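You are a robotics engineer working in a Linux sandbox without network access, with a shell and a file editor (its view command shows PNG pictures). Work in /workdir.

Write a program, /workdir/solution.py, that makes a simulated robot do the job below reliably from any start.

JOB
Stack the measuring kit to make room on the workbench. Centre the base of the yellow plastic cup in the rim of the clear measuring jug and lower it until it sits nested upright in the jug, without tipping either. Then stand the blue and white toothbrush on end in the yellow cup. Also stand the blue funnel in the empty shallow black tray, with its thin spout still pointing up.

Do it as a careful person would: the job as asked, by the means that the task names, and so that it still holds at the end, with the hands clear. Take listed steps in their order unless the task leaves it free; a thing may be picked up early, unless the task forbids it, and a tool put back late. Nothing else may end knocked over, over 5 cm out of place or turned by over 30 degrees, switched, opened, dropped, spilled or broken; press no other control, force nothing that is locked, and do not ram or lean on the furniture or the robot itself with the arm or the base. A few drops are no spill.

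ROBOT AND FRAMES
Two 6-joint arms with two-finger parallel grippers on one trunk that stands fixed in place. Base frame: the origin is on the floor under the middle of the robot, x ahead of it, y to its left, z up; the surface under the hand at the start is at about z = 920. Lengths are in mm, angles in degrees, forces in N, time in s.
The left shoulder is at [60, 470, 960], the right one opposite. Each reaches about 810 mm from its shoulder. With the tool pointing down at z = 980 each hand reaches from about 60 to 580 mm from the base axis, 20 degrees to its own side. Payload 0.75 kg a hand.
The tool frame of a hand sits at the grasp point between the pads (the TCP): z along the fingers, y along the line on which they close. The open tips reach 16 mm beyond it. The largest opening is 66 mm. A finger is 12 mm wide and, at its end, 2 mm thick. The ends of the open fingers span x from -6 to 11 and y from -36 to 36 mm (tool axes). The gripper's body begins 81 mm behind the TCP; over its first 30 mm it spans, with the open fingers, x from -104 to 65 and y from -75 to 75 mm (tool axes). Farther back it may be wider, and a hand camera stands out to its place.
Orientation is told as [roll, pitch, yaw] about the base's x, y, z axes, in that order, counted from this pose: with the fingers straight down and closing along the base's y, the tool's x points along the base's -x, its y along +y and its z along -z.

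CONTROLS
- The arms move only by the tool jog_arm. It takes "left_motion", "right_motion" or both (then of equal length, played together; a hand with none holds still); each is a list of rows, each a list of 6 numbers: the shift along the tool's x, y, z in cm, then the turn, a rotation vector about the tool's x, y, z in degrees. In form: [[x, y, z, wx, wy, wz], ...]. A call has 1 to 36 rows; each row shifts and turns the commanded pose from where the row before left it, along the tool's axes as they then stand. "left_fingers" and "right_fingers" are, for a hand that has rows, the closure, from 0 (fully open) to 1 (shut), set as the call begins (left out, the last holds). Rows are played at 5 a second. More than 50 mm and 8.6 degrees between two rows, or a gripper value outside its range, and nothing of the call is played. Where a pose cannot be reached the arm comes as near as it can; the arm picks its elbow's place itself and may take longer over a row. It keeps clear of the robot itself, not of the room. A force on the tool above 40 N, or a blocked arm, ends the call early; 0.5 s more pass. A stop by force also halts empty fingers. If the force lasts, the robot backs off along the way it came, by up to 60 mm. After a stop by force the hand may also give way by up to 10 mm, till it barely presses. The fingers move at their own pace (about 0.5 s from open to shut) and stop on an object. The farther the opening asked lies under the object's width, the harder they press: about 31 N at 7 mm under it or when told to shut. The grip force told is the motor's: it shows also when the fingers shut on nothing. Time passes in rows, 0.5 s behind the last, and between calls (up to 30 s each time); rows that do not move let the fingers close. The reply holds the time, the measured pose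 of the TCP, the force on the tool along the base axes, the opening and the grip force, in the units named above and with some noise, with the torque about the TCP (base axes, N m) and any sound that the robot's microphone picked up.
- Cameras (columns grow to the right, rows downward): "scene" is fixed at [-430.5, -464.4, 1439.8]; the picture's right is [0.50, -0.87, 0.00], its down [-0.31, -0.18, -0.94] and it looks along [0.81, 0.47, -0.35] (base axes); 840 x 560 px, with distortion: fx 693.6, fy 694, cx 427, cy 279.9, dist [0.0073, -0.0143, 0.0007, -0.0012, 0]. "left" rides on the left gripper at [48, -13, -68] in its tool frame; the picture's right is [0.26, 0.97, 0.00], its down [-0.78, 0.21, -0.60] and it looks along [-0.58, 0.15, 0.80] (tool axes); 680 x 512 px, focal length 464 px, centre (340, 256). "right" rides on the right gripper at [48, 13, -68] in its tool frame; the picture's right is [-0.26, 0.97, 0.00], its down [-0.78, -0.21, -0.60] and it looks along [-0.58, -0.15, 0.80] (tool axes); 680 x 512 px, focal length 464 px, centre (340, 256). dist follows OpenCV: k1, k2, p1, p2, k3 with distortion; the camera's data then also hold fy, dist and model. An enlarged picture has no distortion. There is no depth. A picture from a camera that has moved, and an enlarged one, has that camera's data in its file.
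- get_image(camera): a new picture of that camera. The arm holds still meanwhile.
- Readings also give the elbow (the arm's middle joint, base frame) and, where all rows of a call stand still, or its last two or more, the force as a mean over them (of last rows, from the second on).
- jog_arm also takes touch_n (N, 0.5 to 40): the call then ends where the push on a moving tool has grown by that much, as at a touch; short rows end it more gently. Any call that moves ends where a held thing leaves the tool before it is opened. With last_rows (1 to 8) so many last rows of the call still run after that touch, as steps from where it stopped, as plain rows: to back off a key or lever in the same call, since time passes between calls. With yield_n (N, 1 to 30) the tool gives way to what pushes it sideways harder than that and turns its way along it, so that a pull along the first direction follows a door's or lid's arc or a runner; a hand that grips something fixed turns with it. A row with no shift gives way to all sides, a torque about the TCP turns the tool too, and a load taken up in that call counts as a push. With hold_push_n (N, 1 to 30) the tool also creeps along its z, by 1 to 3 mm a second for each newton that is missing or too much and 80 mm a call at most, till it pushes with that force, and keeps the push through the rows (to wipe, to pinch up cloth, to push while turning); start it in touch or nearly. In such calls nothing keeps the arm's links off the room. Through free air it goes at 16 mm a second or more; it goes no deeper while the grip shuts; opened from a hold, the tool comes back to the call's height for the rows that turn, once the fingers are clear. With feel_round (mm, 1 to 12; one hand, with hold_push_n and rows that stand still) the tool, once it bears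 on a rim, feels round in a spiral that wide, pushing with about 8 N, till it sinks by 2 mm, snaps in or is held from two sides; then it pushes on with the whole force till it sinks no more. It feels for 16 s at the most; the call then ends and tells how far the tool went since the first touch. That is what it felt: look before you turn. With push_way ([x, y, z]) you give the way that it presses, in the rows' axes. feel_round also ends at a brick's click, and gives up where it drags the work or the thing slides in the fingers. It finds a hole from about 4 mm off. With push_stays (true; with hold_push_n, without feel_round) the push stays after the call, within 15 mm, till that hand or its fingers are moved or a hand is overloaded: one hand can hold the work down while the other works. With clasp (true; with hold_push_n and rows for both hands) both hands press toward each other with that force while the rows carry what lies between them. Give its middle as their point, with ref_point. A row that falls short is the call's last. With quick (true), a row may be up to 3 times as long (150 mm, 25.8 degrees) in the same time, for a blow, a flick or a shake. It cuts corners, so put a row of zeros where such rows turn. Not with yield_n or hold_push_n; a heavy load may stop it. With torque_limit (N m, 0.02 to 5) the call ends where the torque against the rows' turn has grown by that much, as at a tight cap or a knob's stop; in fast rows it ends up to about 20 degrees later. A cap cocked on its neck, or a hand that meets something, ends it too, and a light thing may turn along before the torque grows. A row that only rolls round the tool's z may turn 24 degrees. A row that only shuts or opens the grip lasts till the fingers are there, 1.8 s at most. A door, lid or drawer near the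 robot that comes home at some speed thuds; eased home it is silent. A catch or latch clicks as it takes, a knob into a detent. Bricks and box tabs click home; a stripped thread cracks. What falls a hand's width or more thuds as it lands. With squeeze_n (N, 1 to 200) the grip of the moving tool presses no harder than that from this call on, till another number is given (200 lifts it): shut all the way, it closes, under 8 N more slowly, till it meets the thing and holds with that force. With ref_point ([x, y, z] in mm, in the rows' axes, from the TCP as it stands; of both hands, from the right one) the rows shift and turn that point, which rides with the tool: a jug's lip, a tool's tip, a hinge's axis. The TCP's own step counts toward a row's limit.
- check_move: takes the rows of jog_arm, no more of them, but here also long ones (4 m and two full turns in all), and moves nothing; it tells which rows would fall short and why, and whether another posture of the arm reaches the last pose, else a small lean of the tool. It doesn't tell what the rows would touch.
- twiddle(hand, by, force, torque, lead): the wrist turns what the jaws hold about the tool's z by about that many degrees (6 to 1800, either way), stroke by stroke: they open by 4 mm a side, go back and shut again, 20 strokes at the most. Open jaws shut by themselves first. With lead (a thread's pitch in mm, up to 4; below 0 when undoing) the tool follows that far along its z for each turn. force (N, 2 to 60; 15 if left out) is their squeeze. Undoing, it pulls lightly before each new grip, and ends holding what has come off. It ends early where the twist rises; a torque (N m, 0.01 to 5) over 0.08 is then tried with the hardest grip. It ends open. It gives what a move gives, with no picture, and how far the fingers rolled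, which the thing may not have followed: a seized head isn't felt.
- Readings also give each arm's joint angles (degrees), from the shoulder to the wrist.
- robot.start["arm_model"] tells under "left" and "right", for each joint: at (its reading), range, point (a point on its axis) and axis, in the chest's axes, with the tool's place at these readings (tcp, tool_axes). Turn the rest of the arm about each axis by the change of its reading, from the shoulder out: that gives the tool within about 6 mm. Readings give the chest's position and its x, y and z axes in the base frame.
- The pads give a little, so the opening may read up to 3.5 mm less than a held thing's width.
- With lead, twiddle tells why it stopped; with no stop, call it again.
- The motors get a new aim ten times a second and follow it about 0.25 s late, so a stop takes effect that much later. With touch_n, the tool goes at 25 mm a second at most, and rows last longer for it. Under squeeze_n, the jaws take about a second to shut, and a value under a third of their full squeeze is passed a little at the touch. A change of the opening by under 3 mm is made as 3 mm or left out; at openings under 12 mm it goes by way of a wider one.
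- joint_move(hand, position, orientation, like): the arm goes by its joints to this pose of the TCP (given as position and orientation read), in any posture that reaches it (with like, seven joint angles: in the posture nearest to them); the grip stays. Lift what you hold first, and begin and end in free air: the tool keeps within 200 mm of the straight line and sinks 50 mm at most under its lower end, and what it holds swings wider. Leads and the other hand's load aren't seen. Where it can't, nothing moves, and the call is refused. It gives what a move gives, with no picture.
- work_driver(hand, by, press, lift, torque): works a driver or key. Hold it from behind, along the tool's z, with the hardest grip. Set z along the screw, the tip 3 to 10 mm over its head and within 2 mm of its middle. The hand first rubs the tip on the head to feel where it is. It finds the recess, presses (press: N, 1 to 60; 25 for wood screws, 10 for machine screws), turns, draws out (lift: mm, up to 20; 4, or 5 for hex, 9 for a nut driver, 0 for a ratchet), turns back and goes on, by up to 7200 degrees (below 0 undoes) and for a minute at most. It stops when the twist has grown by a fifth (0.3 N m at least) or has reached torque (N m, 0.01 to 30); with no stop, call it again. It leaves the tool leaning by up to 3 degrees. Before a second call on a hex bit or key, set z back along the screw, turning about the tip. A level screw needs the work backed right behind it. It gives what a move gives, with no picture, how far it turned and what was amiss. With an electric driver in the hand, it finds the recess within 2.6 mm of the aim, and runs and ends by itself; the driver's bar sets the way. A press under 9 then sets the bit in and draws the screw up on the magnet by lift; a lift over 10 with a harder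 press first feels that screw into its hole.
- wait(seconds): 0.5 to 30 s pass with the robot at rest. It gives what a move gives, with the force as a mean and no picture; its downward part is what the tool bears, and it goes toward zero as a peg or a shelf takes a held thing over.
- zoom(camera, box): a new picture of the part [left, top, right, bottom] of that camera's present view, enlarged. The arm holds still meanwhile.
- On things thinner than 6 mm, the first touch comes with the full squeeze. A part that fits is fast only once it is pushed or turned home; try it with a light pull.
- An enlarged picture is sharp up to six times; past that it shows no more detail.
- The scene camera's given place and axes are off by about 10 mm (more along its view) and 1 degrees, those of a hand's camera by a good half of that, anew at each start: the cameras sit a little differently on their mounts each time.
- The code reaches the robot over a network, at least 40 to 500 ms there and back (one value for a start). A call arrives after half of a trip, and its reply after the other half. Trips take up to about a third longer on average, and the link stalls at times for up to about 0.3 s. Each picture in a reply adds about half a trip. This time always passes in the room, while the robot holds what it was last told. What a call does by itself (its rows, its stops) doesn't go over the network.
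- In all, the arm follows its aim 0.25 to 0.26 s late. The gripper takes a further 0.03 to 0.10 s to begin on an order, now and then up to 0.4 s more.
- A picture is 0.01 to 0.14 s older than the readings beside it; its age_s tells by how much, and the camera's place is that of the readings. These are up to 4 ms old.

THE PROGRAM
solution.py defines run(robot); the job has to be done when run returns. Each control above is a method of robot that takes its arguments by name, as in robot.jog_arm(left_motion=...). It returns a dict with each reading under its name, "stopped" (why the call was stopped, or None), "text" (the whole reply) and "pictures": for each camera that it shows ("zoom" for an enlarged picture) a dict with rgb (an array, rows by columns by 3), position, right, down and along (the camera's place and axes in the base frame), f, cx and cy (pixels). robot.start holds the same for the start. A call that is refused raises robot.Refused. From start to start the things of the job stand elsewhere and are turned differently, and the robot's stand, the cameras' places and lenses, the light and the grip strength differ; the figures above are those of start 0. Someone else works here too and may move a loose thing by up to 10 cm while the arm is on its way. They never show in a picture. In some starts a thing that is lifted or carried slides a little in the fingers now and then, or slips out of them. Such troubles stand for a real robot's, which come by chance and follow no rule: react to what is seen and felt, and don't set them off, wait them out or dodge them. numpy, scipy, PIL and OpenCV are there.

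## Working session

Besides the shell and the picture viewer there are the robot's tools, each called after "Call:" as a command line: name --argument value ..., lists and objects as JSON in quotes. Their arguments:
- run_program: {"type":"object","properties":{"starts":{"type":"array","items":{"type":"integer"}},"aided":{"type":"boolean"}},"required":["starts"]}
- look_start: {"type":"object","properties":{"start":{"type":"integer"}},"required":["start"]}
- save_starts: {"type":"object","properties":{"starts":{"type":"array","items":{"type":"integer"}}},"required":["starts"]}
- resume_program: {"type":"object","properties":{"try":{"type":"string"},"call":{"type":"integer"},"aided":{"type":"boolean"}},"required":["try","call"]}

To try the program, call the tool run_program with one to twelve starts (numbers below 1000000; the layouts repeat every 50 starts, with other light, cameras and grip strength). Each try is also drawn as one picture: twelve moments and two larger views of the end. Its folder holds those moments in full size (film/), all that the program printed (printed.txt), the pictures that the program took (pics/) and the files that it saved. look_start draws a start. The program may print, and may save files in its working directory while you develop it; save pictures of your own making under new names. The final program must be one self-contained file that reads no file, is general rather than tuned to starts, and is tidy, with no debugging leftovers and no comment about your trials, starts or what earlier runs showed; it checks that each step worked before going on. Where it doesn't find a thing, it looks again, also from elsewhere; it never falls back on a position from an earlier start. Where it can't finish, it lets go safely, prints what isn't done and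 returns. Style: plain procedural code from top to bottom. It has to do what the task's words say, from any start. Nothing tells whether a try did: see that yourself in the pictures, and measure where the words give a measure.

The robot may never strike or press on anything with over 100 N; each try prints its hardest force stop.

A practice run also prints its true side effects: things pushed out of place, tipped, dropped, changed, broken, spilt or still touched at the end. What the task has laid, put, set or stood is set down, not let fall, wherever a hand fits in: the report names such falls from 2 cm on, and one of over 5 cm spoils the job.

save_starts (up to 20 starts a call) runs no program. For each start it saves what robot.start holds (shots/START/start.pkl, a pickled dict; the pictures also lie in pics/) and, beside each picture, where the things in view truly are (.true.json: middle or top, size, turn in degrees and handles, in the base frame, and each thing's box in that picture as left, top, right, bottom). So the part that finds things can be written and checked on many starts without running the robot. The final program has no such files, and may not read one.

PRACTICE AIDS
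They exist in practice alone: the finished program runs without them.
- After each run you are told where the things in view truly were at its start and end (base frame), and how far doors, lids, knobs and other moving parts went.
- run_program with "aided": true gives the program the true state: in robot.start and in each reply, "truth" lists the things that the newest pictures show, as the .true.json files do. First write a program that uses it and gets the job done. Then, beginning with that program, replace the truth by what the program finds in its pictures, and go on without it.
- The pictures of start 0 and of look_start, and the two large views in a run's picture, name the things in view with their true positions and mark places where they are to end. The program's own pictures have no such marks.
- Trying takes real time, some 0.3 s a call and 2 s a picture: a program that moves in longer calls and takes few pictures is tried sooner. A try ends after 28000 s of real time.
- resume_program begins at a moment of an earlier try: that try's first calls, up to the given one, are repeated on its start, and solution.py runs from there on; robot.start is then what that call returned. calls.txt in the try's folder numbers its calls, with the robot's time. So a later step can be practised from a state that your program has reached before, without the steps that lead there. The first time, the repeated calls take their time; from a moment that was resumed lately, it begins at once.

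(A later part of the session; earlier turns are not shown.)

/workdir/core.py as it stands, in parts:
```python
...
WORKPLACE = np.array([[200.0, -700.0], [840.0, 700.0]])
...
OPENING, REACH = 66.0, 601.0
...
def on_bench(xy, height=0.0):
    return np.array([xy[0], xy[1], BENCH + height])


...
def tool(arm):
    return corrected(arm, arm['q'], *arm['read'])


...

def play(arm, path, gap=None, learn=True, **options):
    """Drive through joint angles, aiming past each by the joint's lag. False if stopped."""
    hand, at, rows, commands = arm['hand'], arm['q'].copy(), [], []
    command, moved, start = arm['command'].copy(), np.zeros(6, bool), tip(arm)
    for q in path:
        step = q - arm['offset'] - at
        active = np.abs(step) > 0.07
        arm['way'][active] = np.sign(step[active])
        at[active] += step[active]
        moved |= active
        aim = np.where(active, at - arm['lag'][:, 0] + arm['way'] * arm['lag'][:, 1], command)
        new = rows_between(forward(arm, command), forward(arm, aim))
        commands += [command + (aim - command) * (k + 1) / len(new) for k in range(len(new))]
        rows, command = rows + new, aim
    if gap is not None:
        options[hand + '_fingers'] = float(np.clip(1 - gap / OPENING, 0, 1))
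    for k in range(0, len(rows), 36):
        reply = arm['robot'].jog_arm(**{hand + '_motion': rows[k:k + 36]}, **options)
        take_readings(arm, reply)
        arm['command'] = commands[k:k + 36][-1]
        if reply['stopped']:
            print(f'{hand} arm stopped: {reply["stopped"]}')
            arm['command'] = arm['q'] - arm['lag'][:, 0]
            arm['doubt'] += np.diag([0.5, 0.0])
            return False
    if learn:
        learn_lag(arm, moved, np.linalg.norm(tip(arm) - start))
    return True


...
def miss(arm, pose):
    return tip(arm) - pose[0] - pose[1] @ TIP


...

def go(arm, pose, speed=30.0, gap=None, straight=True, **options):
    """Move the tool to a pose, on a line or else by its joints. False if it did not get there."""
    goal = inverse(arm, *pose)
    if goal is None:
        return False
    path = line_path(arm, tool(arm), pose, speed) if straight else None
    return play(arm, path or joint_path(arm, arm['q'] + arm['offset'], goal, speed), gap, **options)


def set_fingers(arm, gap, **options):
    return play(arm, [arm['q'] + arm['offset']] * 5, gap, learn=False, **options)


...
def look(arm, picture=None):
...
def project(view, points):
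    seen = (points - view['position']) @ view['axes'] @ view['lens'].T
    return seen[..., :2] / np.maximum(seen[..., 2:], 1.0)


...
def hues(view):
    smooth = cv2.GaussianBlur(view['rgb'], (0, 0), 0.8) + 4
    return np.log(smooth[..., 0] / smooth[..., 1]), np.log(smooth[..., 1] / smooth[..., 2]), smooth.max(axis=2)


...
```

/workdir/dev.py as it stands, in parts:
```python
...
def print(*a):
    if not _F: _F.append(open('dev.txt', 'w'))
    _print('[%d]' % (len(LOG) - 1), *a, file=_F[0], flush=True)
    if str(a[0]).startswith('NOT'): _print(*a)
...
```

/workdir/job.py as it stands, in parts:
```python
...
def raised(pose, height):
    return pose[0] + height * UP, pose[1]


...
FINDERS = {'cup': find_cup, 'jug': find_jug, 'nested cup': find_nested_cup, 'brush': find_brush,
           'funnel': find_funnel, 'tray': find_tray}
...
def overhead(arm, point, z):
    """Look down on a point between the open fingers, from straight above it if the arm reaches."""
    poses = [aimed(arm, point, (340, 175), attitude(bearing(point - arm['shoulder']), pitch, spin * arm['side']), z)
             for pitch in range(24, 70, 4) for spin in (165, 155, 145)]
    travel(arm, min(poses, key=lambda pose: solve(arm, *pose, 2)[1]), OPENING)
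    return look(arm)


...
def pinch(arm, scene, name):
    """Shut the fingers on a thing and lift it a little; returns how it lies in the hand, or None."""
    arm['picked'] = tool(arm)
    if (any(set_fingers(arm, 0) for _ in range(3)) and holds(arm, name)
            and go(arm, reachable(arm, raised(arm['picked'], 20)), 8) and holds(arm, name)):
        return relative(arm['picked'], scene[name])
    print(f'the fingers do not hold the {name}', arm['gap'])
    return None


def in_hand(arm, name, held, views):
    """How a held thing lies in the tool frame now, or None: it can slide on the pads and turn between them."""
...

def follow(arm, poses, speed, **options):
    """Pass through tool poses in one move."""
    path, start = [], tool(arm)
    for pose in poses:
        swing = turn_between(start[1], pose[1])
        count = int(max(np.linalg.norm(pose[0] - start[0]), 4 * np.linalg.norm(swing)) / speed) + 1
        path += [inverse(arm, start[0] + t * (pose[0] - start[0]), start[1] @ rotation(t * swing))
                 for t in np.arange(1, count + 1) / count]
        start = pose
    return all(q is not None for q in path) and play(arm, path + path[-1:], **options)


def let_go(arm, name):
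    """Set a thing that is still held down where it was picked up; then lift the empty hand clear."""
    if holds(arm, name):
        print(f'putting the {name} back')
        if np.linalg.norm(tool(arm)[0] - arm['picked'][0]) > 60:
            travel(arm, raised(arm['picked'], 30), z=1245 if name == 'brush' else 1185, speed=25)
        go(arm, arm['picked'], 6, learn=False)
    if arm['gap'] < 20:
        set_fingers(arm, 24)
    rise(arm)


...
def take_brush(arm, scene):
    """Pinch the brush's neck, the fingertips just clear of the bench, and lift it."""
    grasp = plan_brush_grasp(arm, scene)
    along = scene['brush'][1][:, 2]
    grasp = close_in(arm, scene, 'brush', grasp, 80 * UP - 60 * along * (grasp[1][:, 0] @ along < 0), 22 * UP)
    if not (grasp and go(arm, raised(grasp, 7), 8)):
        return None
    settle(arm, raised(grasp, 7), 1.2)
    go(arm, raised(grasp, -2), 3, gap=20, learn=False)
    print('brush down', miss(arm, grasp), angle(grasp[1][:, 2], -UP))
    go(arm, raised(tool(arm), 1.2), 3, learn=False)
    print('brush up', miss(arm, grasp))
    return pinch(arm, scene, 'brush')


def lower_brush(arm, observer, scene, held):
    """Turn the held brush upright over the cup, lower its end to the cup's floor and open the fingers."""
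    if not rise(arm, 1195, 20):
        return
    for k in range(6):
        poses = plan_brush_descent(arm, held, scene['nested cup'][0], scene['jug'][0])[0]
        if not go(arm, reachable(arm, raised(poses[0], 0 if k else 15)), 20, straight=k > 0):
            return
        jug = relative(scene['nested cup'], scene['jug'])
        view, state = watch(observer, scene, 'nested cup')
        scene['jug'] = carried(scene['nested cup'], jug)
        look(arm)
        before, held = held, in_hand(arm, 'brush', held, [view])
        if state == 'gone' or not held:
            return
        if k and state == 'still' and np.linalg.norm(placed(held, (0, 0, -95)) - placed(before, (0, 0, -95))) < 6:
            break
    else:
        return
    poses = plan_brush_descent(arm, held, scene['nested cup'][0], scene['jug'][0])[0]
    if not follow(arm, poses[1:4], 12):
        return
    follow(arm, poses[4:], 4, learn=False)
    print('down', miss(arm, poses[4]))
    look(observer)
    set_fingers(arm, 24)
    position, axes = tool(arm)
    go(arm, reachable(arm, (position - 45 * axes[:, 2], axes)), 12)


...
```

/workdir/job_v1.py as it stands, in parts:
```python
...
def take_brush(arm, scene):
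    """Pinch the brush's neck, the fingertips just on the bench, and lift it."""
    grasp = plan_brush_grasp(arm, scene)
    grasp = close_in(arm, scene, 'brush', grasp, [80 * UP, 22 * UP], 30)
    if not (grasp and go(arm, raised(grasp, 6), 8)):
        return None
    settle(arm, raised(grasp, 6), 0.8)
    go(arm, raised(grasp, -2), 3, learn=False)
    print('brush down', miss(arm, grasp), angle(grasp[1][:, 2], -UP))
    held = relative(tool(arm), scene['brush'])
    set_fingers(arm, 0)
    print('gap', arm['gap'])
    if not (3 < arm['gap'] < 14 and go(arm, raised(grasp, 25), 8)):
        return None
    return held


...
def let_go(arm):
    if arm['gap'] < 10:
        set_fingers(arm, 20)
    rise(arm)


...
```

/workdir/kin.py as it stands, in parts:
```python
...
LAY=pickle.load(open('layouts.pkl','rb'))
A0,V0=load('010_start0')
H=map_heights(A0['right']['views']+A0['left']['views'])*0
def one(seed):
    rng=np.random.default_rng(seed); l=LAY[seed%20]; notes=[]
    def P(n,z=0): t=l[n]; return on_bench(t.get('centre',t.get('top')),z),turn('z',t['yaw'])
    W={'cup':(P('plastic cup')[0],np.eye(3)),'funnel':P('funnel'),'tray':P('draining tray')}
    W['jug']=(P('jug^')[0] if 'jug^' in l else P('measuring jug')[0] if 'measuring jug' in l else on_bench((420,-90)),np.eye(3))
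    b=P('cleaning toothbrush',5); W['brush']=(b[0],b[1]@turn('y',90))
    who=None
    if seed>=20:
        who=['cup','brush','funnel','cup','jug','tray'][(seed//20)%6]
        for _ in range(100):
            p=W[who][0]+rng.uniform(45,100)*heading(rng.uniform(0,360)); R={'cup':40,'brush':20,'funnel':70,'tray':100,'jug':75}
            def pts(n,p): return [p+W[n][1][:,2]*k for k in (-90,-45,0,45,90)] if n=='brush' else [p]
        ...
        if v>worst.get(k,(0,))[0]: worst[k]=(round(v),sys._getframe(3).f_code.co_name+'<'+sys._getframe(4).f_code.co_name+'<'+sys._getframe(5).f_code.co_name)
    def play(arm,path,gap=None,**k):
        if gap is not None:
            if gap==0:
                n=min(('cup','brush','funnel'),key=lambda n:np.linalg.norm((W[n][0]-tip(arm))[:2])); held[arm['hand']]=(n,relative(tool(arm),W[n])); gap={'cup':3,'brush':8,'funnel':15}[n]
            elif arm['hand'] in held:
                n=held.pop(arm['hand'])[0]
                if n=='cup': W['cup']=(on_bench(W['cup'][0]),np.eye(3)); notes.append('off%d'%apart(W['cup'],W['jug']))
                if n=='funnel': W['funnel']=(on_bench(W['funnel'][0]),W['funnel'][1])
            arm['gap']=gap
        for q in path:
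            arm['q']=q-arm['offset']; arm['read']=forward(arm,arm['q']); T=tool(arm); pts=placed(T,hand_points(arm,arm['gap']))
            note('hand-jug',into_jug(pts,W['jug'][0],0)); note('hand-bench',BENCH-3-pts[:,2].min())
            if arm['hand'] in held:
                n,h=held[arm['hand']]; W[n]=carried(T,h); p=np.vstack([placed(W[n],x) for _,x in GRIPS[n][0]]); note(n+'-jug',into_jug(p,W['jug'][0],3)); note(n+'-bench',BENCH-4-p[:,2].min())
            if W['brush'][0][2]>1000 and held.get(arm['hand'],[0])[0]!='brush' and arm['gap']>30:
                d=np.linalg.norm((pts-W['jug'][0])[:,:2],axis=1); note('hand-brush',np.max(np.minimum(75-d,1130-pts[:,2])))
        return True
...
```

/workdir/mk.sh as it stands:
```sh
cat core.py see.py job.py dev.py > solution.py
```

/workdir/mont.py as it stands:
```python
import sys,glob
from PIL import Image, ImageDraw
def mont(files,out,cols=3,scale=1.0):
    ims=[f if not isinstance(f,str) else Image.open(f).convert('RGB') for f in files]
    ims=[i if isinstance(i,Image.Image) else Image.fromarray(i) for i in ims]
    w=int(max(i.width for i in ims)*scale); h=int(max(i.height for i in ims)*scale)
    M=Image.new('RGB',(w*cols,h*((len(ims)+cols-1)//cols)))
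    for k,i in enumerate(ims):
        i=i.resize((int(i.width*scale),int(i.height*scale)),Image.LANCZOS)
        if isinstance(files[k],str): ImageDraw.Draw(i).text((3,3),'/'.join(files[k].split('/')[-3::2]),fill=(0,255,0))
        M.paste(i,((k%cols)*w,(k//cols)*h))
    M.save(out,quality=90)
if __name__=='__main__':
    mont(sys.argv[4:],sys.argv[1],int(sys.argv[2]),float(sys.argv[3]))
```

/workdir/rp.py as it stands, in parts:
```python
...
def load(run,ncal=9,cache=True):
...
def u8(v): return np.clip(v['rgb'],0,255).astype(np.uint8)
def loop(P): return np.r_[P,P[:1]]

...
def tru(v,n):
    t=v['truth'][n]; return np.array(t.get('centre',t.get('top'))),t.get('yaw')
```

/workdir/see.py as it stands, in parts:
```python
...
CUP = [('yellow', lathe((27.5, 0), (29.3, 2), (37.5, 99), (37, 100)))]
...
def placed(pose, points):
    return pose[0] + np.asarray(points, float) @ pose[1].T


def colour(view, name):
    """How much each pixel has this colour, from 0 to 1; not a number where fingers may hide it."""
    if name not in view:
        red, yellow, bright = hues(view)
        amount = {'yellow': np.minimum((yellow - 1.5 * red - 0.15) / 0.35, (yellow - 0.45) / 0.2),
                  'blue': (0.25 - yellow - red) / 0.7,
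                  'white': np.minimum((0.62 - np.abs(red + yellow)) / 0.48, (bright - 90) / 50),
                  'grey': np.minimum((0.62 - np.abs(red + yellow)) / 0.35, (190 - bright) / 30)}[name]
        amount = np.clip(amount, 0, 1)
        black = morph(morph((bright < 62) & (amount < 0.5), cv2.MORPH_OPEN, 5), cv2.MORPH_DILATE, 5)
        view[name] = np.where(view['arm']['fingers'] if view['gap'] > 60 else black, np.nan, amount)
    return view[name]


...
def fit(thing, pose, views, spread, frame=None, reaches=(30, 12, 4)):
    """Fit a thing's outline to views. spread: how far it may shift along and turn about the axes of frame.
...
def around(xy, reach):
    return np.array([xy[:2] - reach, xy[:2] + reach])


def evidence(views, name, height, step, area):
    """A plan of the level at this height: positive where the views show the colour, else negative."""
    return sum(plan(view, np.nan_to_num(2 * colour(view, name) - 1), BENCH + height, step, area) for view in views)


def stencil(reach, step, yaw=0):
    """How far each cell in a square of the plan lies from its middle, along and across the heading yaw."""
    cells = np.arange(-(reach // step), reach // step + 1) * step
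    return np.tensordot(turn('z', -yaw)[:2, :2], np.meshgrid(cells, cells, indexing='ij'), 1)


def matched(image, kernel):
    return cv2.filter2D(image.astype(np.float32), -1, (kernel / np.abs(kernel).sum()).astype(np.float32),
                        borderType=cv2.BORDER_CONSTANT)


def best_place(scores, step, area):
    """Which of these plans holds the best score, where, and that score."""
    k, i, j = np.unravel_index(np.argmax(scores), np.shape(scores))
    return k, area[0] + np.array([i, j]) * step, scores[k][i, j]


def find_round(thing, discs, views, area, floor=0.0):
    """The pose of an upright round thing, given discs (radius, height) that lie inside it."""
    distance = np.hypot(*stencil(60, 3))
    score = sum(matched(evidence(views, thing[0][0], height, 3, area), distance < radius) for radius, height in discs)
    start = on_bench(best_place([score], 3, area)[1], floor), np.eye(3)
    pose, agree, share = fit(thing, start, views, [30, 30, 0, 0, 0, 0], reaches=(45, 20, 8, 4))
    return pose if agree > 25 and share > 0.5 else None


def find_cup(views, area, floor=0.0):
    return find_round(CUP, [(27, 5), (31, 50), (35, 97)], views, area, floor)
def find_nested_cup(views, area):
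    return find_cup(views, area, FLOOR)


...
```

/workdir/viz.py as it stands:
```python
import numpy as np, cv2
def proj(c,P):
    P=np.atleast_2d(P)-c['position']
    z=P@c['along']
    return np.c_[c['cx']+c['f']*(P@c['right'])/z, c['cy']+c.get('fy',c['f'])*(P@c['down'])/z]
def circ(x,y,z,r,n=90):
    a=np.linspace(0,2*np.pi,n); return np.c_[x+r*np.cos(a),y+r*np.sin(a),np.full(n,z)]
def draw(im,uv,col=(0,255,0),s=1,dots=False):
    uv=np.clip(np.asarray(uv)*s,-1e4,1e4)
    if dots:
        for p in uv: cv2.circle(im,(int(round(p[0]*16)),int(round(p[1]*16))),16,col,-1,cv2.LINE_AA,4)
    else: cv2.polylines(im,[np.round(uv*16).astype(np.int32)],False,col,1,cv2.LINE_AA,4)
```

View /workdir/v/a.jpg

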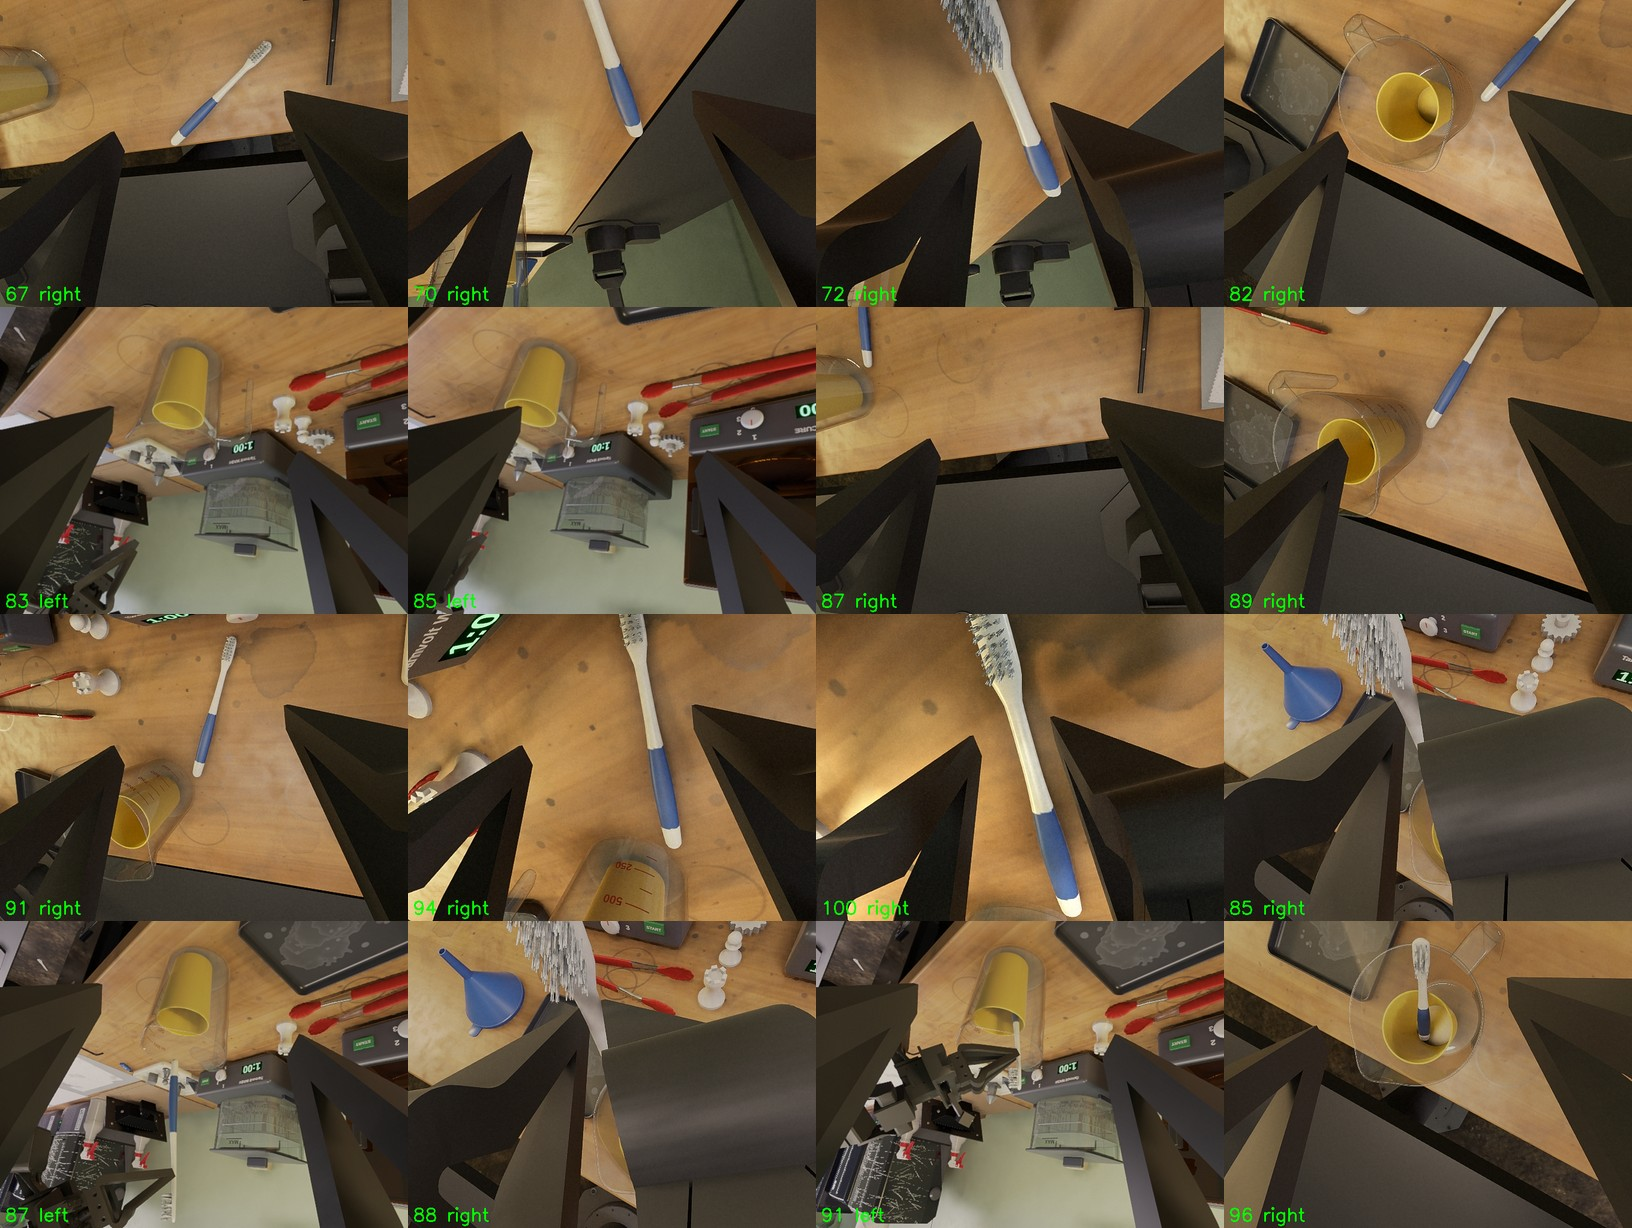

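```bash
cd /workdir && grep -hE "brush (down|up)|in hand.*gap [5-9]\.|not where|stopped|putting" runs/011_start*/dev.txt | sed -E 's/in hand ([0-9]+ [0-9]+ [0-9.]+).*gap/ih \1 gap/; s/(\.[0-9]{2})[0-9]+/\1/g; s/ +/ /g' | cut -c1-60 | paste -sd'|' ; cat > t.py <<'E'
from rp import *
ims=[]
for run,cs in (('011_start5',[96]),('010_start6',[189]),('010_start0',[109])):
    arms,V=load(run)
    for v in V['right']:
        if v['call'] in cs:
            area=around(tru(v,'plastic cup')[0],250)
            distance = np.hypot(*stencil(60, 3))
            score = sum(matched(evidence([v], 'yellow', height, 3, area), distance < radius) for radius, height in [(27, 5), (31, 50), (35, 97)])
            start = on_bench(best_place([score], 3, area)[1], 4), np.eye(3)
            pose, agree, share = fit(CUP, start, [v], [30, 30, 0, 0, 0, 0], reaches=(45, 20, 8, 4))
            print(start[0],pose[0],agree,share,tru(v,'plastic cup')[0])
            im=u8(v).copy(); px=project(v,placed(pose,CUP[0][1])); draw(im,loop(cv2.convexHull(px.astype(np.float32))[:,0]))
            ims+=[im,np.repeat((np.nan_to_num(colour(v,'yellow'))*255).astype(np.uint8)[...,None],3,2)]
            red,yel,br=hues(v); ims.append(np.dstack([np.clip(yel*160,0,255)]*3).astype(np.uint8))
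mont(ims,'v/a.jpg',3,.7)
E
python3 t.py
```

```text
[78] brush down [-0.6 0.1 0.7] 19.99|[79] brush up [-0.6 0.3 0.9]|[87] ih 1 47 0.63 gap 7.5|[92] ih 1 47 0.63 gap 7.5|[73] the brush is not where it was|[92] brush down [ 0.1 0.1 -0.7] 25.00|[93] brush up [-1. -0.1 -1.1]|[99] ih 1 48 0.98 gap 8.4|[102] ih 1 45 0.83 gap 8.4|[74] brush down [-0.2 0.1 1. ] 25.00|[75] brush up [0.6 0.2 3.5]|[79] right arm stopped: stopped in row 19 (right hand): the |[79] brush down [-0.5 -0.7 1.3] 24.99|[80] brush up [-0.6 -0.3 1.7]|[86] ih 1 46 0.59 gap 7.0|[89] ih 1 44 0.57 gap 7.0|[77] brush down [ 0.2 -0.2 2.8] 25.00|[78] brush up [-0.1 -0.7 3.6]|[85] ih 7 34 0.44 gap 7.1|[88] ih 4 39 0.51 gap 7.1|[80] brush down [-0. -0.2 1.3] 24.99|[81] brush up [-0.5 -0.2 1.5]|[88] ih 1 47 0.63 gap 7.9|[91] ih 1 45 0.6 gap 7.9|[77] brush down [0.8 0.5 1.8] 25.00|[78] brush up [0.8 0. 2.8]|[85] ih 1 44 0.56 gap 6.9|[88] ih 1 47 0.61 gap 6.9|[74] the brush is not where it was|[94] brush down [-0.3 -0.3 -0.4] 24.99|[95] brush up [-0.6 -0.3 1.4]|[101] ih 1 38 0.61 gap 8.0|[104] ih 1 38 0.69 gap 8.0
[364. -27. 924.] [369.6  -6.9 924. ] 7 0.1044776119402985 [386. -62. 974.]
[352. -65. 924.] [350.2 -77.6 924. ] 36 0.5373134328358209 [350. -79. 974.]
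[416. -80. 924.] [415.2 -91.7 924. ] 47 0.7121212121212122 [420. -91. 974.]
```

View /workdir/v/a.jpg

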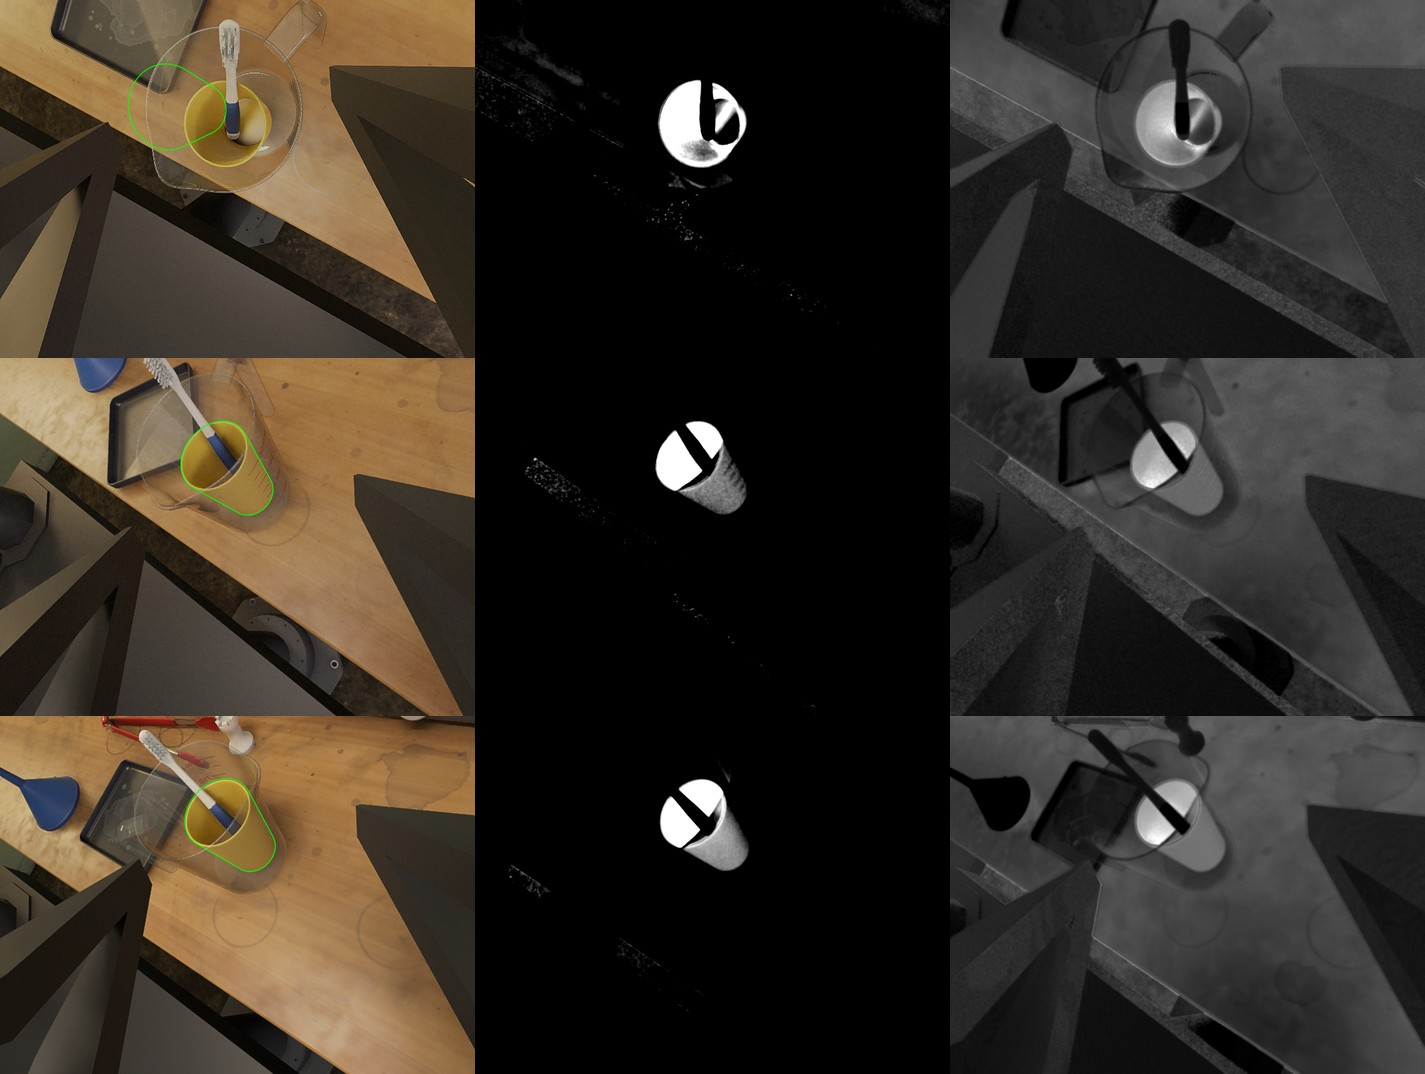

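```bash
cd /workdir && python3 - <<'E'
s=open('see.py').read()
s=s.replace("""    distance = np.hypot(*stencil(60, 3))
    score = sum(matched(evidence(views, thing[0][0], height, 3, area), distance < radius) for radius, height in discs)
""","""    distance, patch = np.hypot(*stencil(60, 3)), np.ones((15, 15), np.uint8)
    score = sum(matched(cv2.morphologyEx(evidence(views, thing[0][0], height, 3, area), cv2.MORPH_CLOSE, patch),
                        distance < radius) for radius, height in discs)
""")
s=s.replace("(yellow - 1.5 * red - 0.15) / 0.35","(yellow - 1.5 * red - 0.14) / 0.28")
s=s.replace("""    return pose if agree > 25 and share > 0.5 else None


def find_cup""","""    return pose if agree > 25 and share > 0.45 else None


def find_cup""")
open('see.py','w').write(s)
s=open('core.py').read()
s=s.replace('''def play(arm, path, gap=None, learn=True, **options):
    """Drive through joint angles, aiming past each by the joint's lag. False if stopped."""''','''def play(arm, path, gap=None, learn=True, slack=False):
    """Drive through joint angles, aiming past each by the joint's lag, or not if slack. False if stopped."""''')
s=s.replace("""        arm['way'][active] = np.sign(step[active])
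""","""        arm['way'] = np.where(active, np.sign(step), arm['way'] * (not slack))
""")
s=s.replace("aim = np.where(active, at","aim = np.where(active | slack, at")
s=s.replace("""    if gap is not None:
        options[hand + '_fingers'] = float(np.clip(1 - gap / OPENING, 0, 1))
    for k in range(0, len(rows), 36):
        reply = arm['robot'].jog_arm(**{hand + '_motion': rows[k:k + 36]}, **options)
""","""    fingers = {} if gap is None else {hand + '_fingers': 1 - gap / OPENING}
    for k in range(0, len(rows), 36):
        reply = arm['robot'].jog_arm(**{hand + '_motion': rows[k:k + 36]}, **fingers)
""")
s=s.replace('''def set_fingers(arm, gap, **options):
    return play(arm, [arm['q'] + arm['offset']] * 5, gap, learn=False, **options)''','''def set_fingers(arm, gap):
    """Open or shut the fingers while the arm rests where it is, pushing on nothing."""
    return play(arm, [arm['q'] + arm['offset']] * 5, gap, learn=False, slack=True)''')
s=s.replace("def go(arm, pose, speed=30.0, gap=None, straight=True, **options):","def go(arm, pose, speed=30.0, gap=None, straight=True, learn=True):")
s=s.replace("goal, speed), gap, **options)","goal, speed), gap, learn)")
open('core.py','w').write(s)
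s=open('job.py').read()
s=s.replace("def follow(arm, poses, speed, **options):","def follow(arm, poses, speed, learn=True):").replace("play(arm, path + path[-1:], **options)","play(arm, path + path[-1:], learn=learn)")
s=s.replace("""    go(arm, raised(tool(arm), 1.2), 3, learn=False)
    print('brush up', miss(arm, grasp))
    return pinch(arm, scene, 'brush')""","""    set_fingers(arm, 20)
    print('brush up', miss(arm, grasp))
    return pinch(arm, scene, 'brush')""")
s=s.replace("the fingertips just clear of the bench","the fingertips just on the bench")
s=s.replace("        look(arm)\n        before, held = held, in_hand(arm, 'brush'","        before, held = held, in_hand(arm, 'brush'")
s=s.replace("    look(observer)\n    set_fingers(arm, 24)","    set_fingers(arm, 24)")
s=s.replace("""    arm['picked'] = tool(arm)
    if (any""","""    arm['picked'] = tool(arm)
    if (any""")
open('job.py','w').write(s)
s=open('kin.py').read()
s=s.replace("def play(arm,path,gap=None,**k):","def play(arm,path,gap=None,*a,**k):")
open('kin.py','w').write(s)
E
cat > chk.py <<'E'
"""re-run the finders on recorded survey + overhead views; compare with truth"""
import sys,glob
from multiprocessing import Pool
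from rp import *
exec(open('job.py').read())
N={'cup':'plastic cup','jug':'jug^','brush':'cleaning toothbrush','funnel':'funnel','tray':'draining tray^'}
def one(run):
    arms,V=load(run); out=[]
    for n,t in N.items():
        h='left' if n in('funnel','tray') else 'right'; vs=V[h][:9]
        p=FINDERS[n](vs,WORKPLACE)
        T=next((v['truth'][t] for v in V[h][8:] if t in v['truth']),None)
        e=p and T and np.linalg.norm(p[0][:2]-T.get('centre',T.get('top'))[:2])
        if p is None or (T and e>14): out.append((n,p and round(e)))
    last=None
    for v in V['right'][9:]+V['left'][9:]:
        T=v['truth'].get('plastic cup')
        if T and T['centre'][2]==974 and v['gap']>60:
            px=project(v,np.array(T['centre'],float))
            if 150<px[0]<500 and 60<px[1]<300:
                p=find_nested_cup([v],around(np.array(T['centre']),220)); e=p and np.linalg.norm(p[0][:2]-T['centre'][:2])
                if p is None or e>14: out.append(('nested',v['call'],v['arm']['hand'],p and round(e)))
    return run,out
if __name__=='__main__':
    runs=[r.split('/')[1] for a in sys.argv[1:] for r in sorted(glob.glob(f'runs/{a}*/log.pkl'))]
    with Pool() as p:
        for r,o in p.imap(one,runs):
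            if o: print(r,o)
    print(len(runs),'runs')
E
time OMP_NUM_THREADS=1 python3 chk.py 008 010 011 2>&1 | tail -20; sh mk.sh
```

```text
008_start13 [('funnel', 15)]
008_start16 [('funnel', 20)]
008_start17 [('funnel', 20)]
010_start6 [('nested', 201, 'right', None)]
011_start16 [('funnel', 20)]
011_start17 [('funnel', 19), ('nested', 89, 'right', None)]
011_start5 [('nested', 109, 'right', None), ('nested', 128, 'right', None), ('nested', 148, 'right', None), ('nested', 166, 'right', None)]
26 runs
real	1m34.482s
user	2m52.642s
sys	0m3.214s
```

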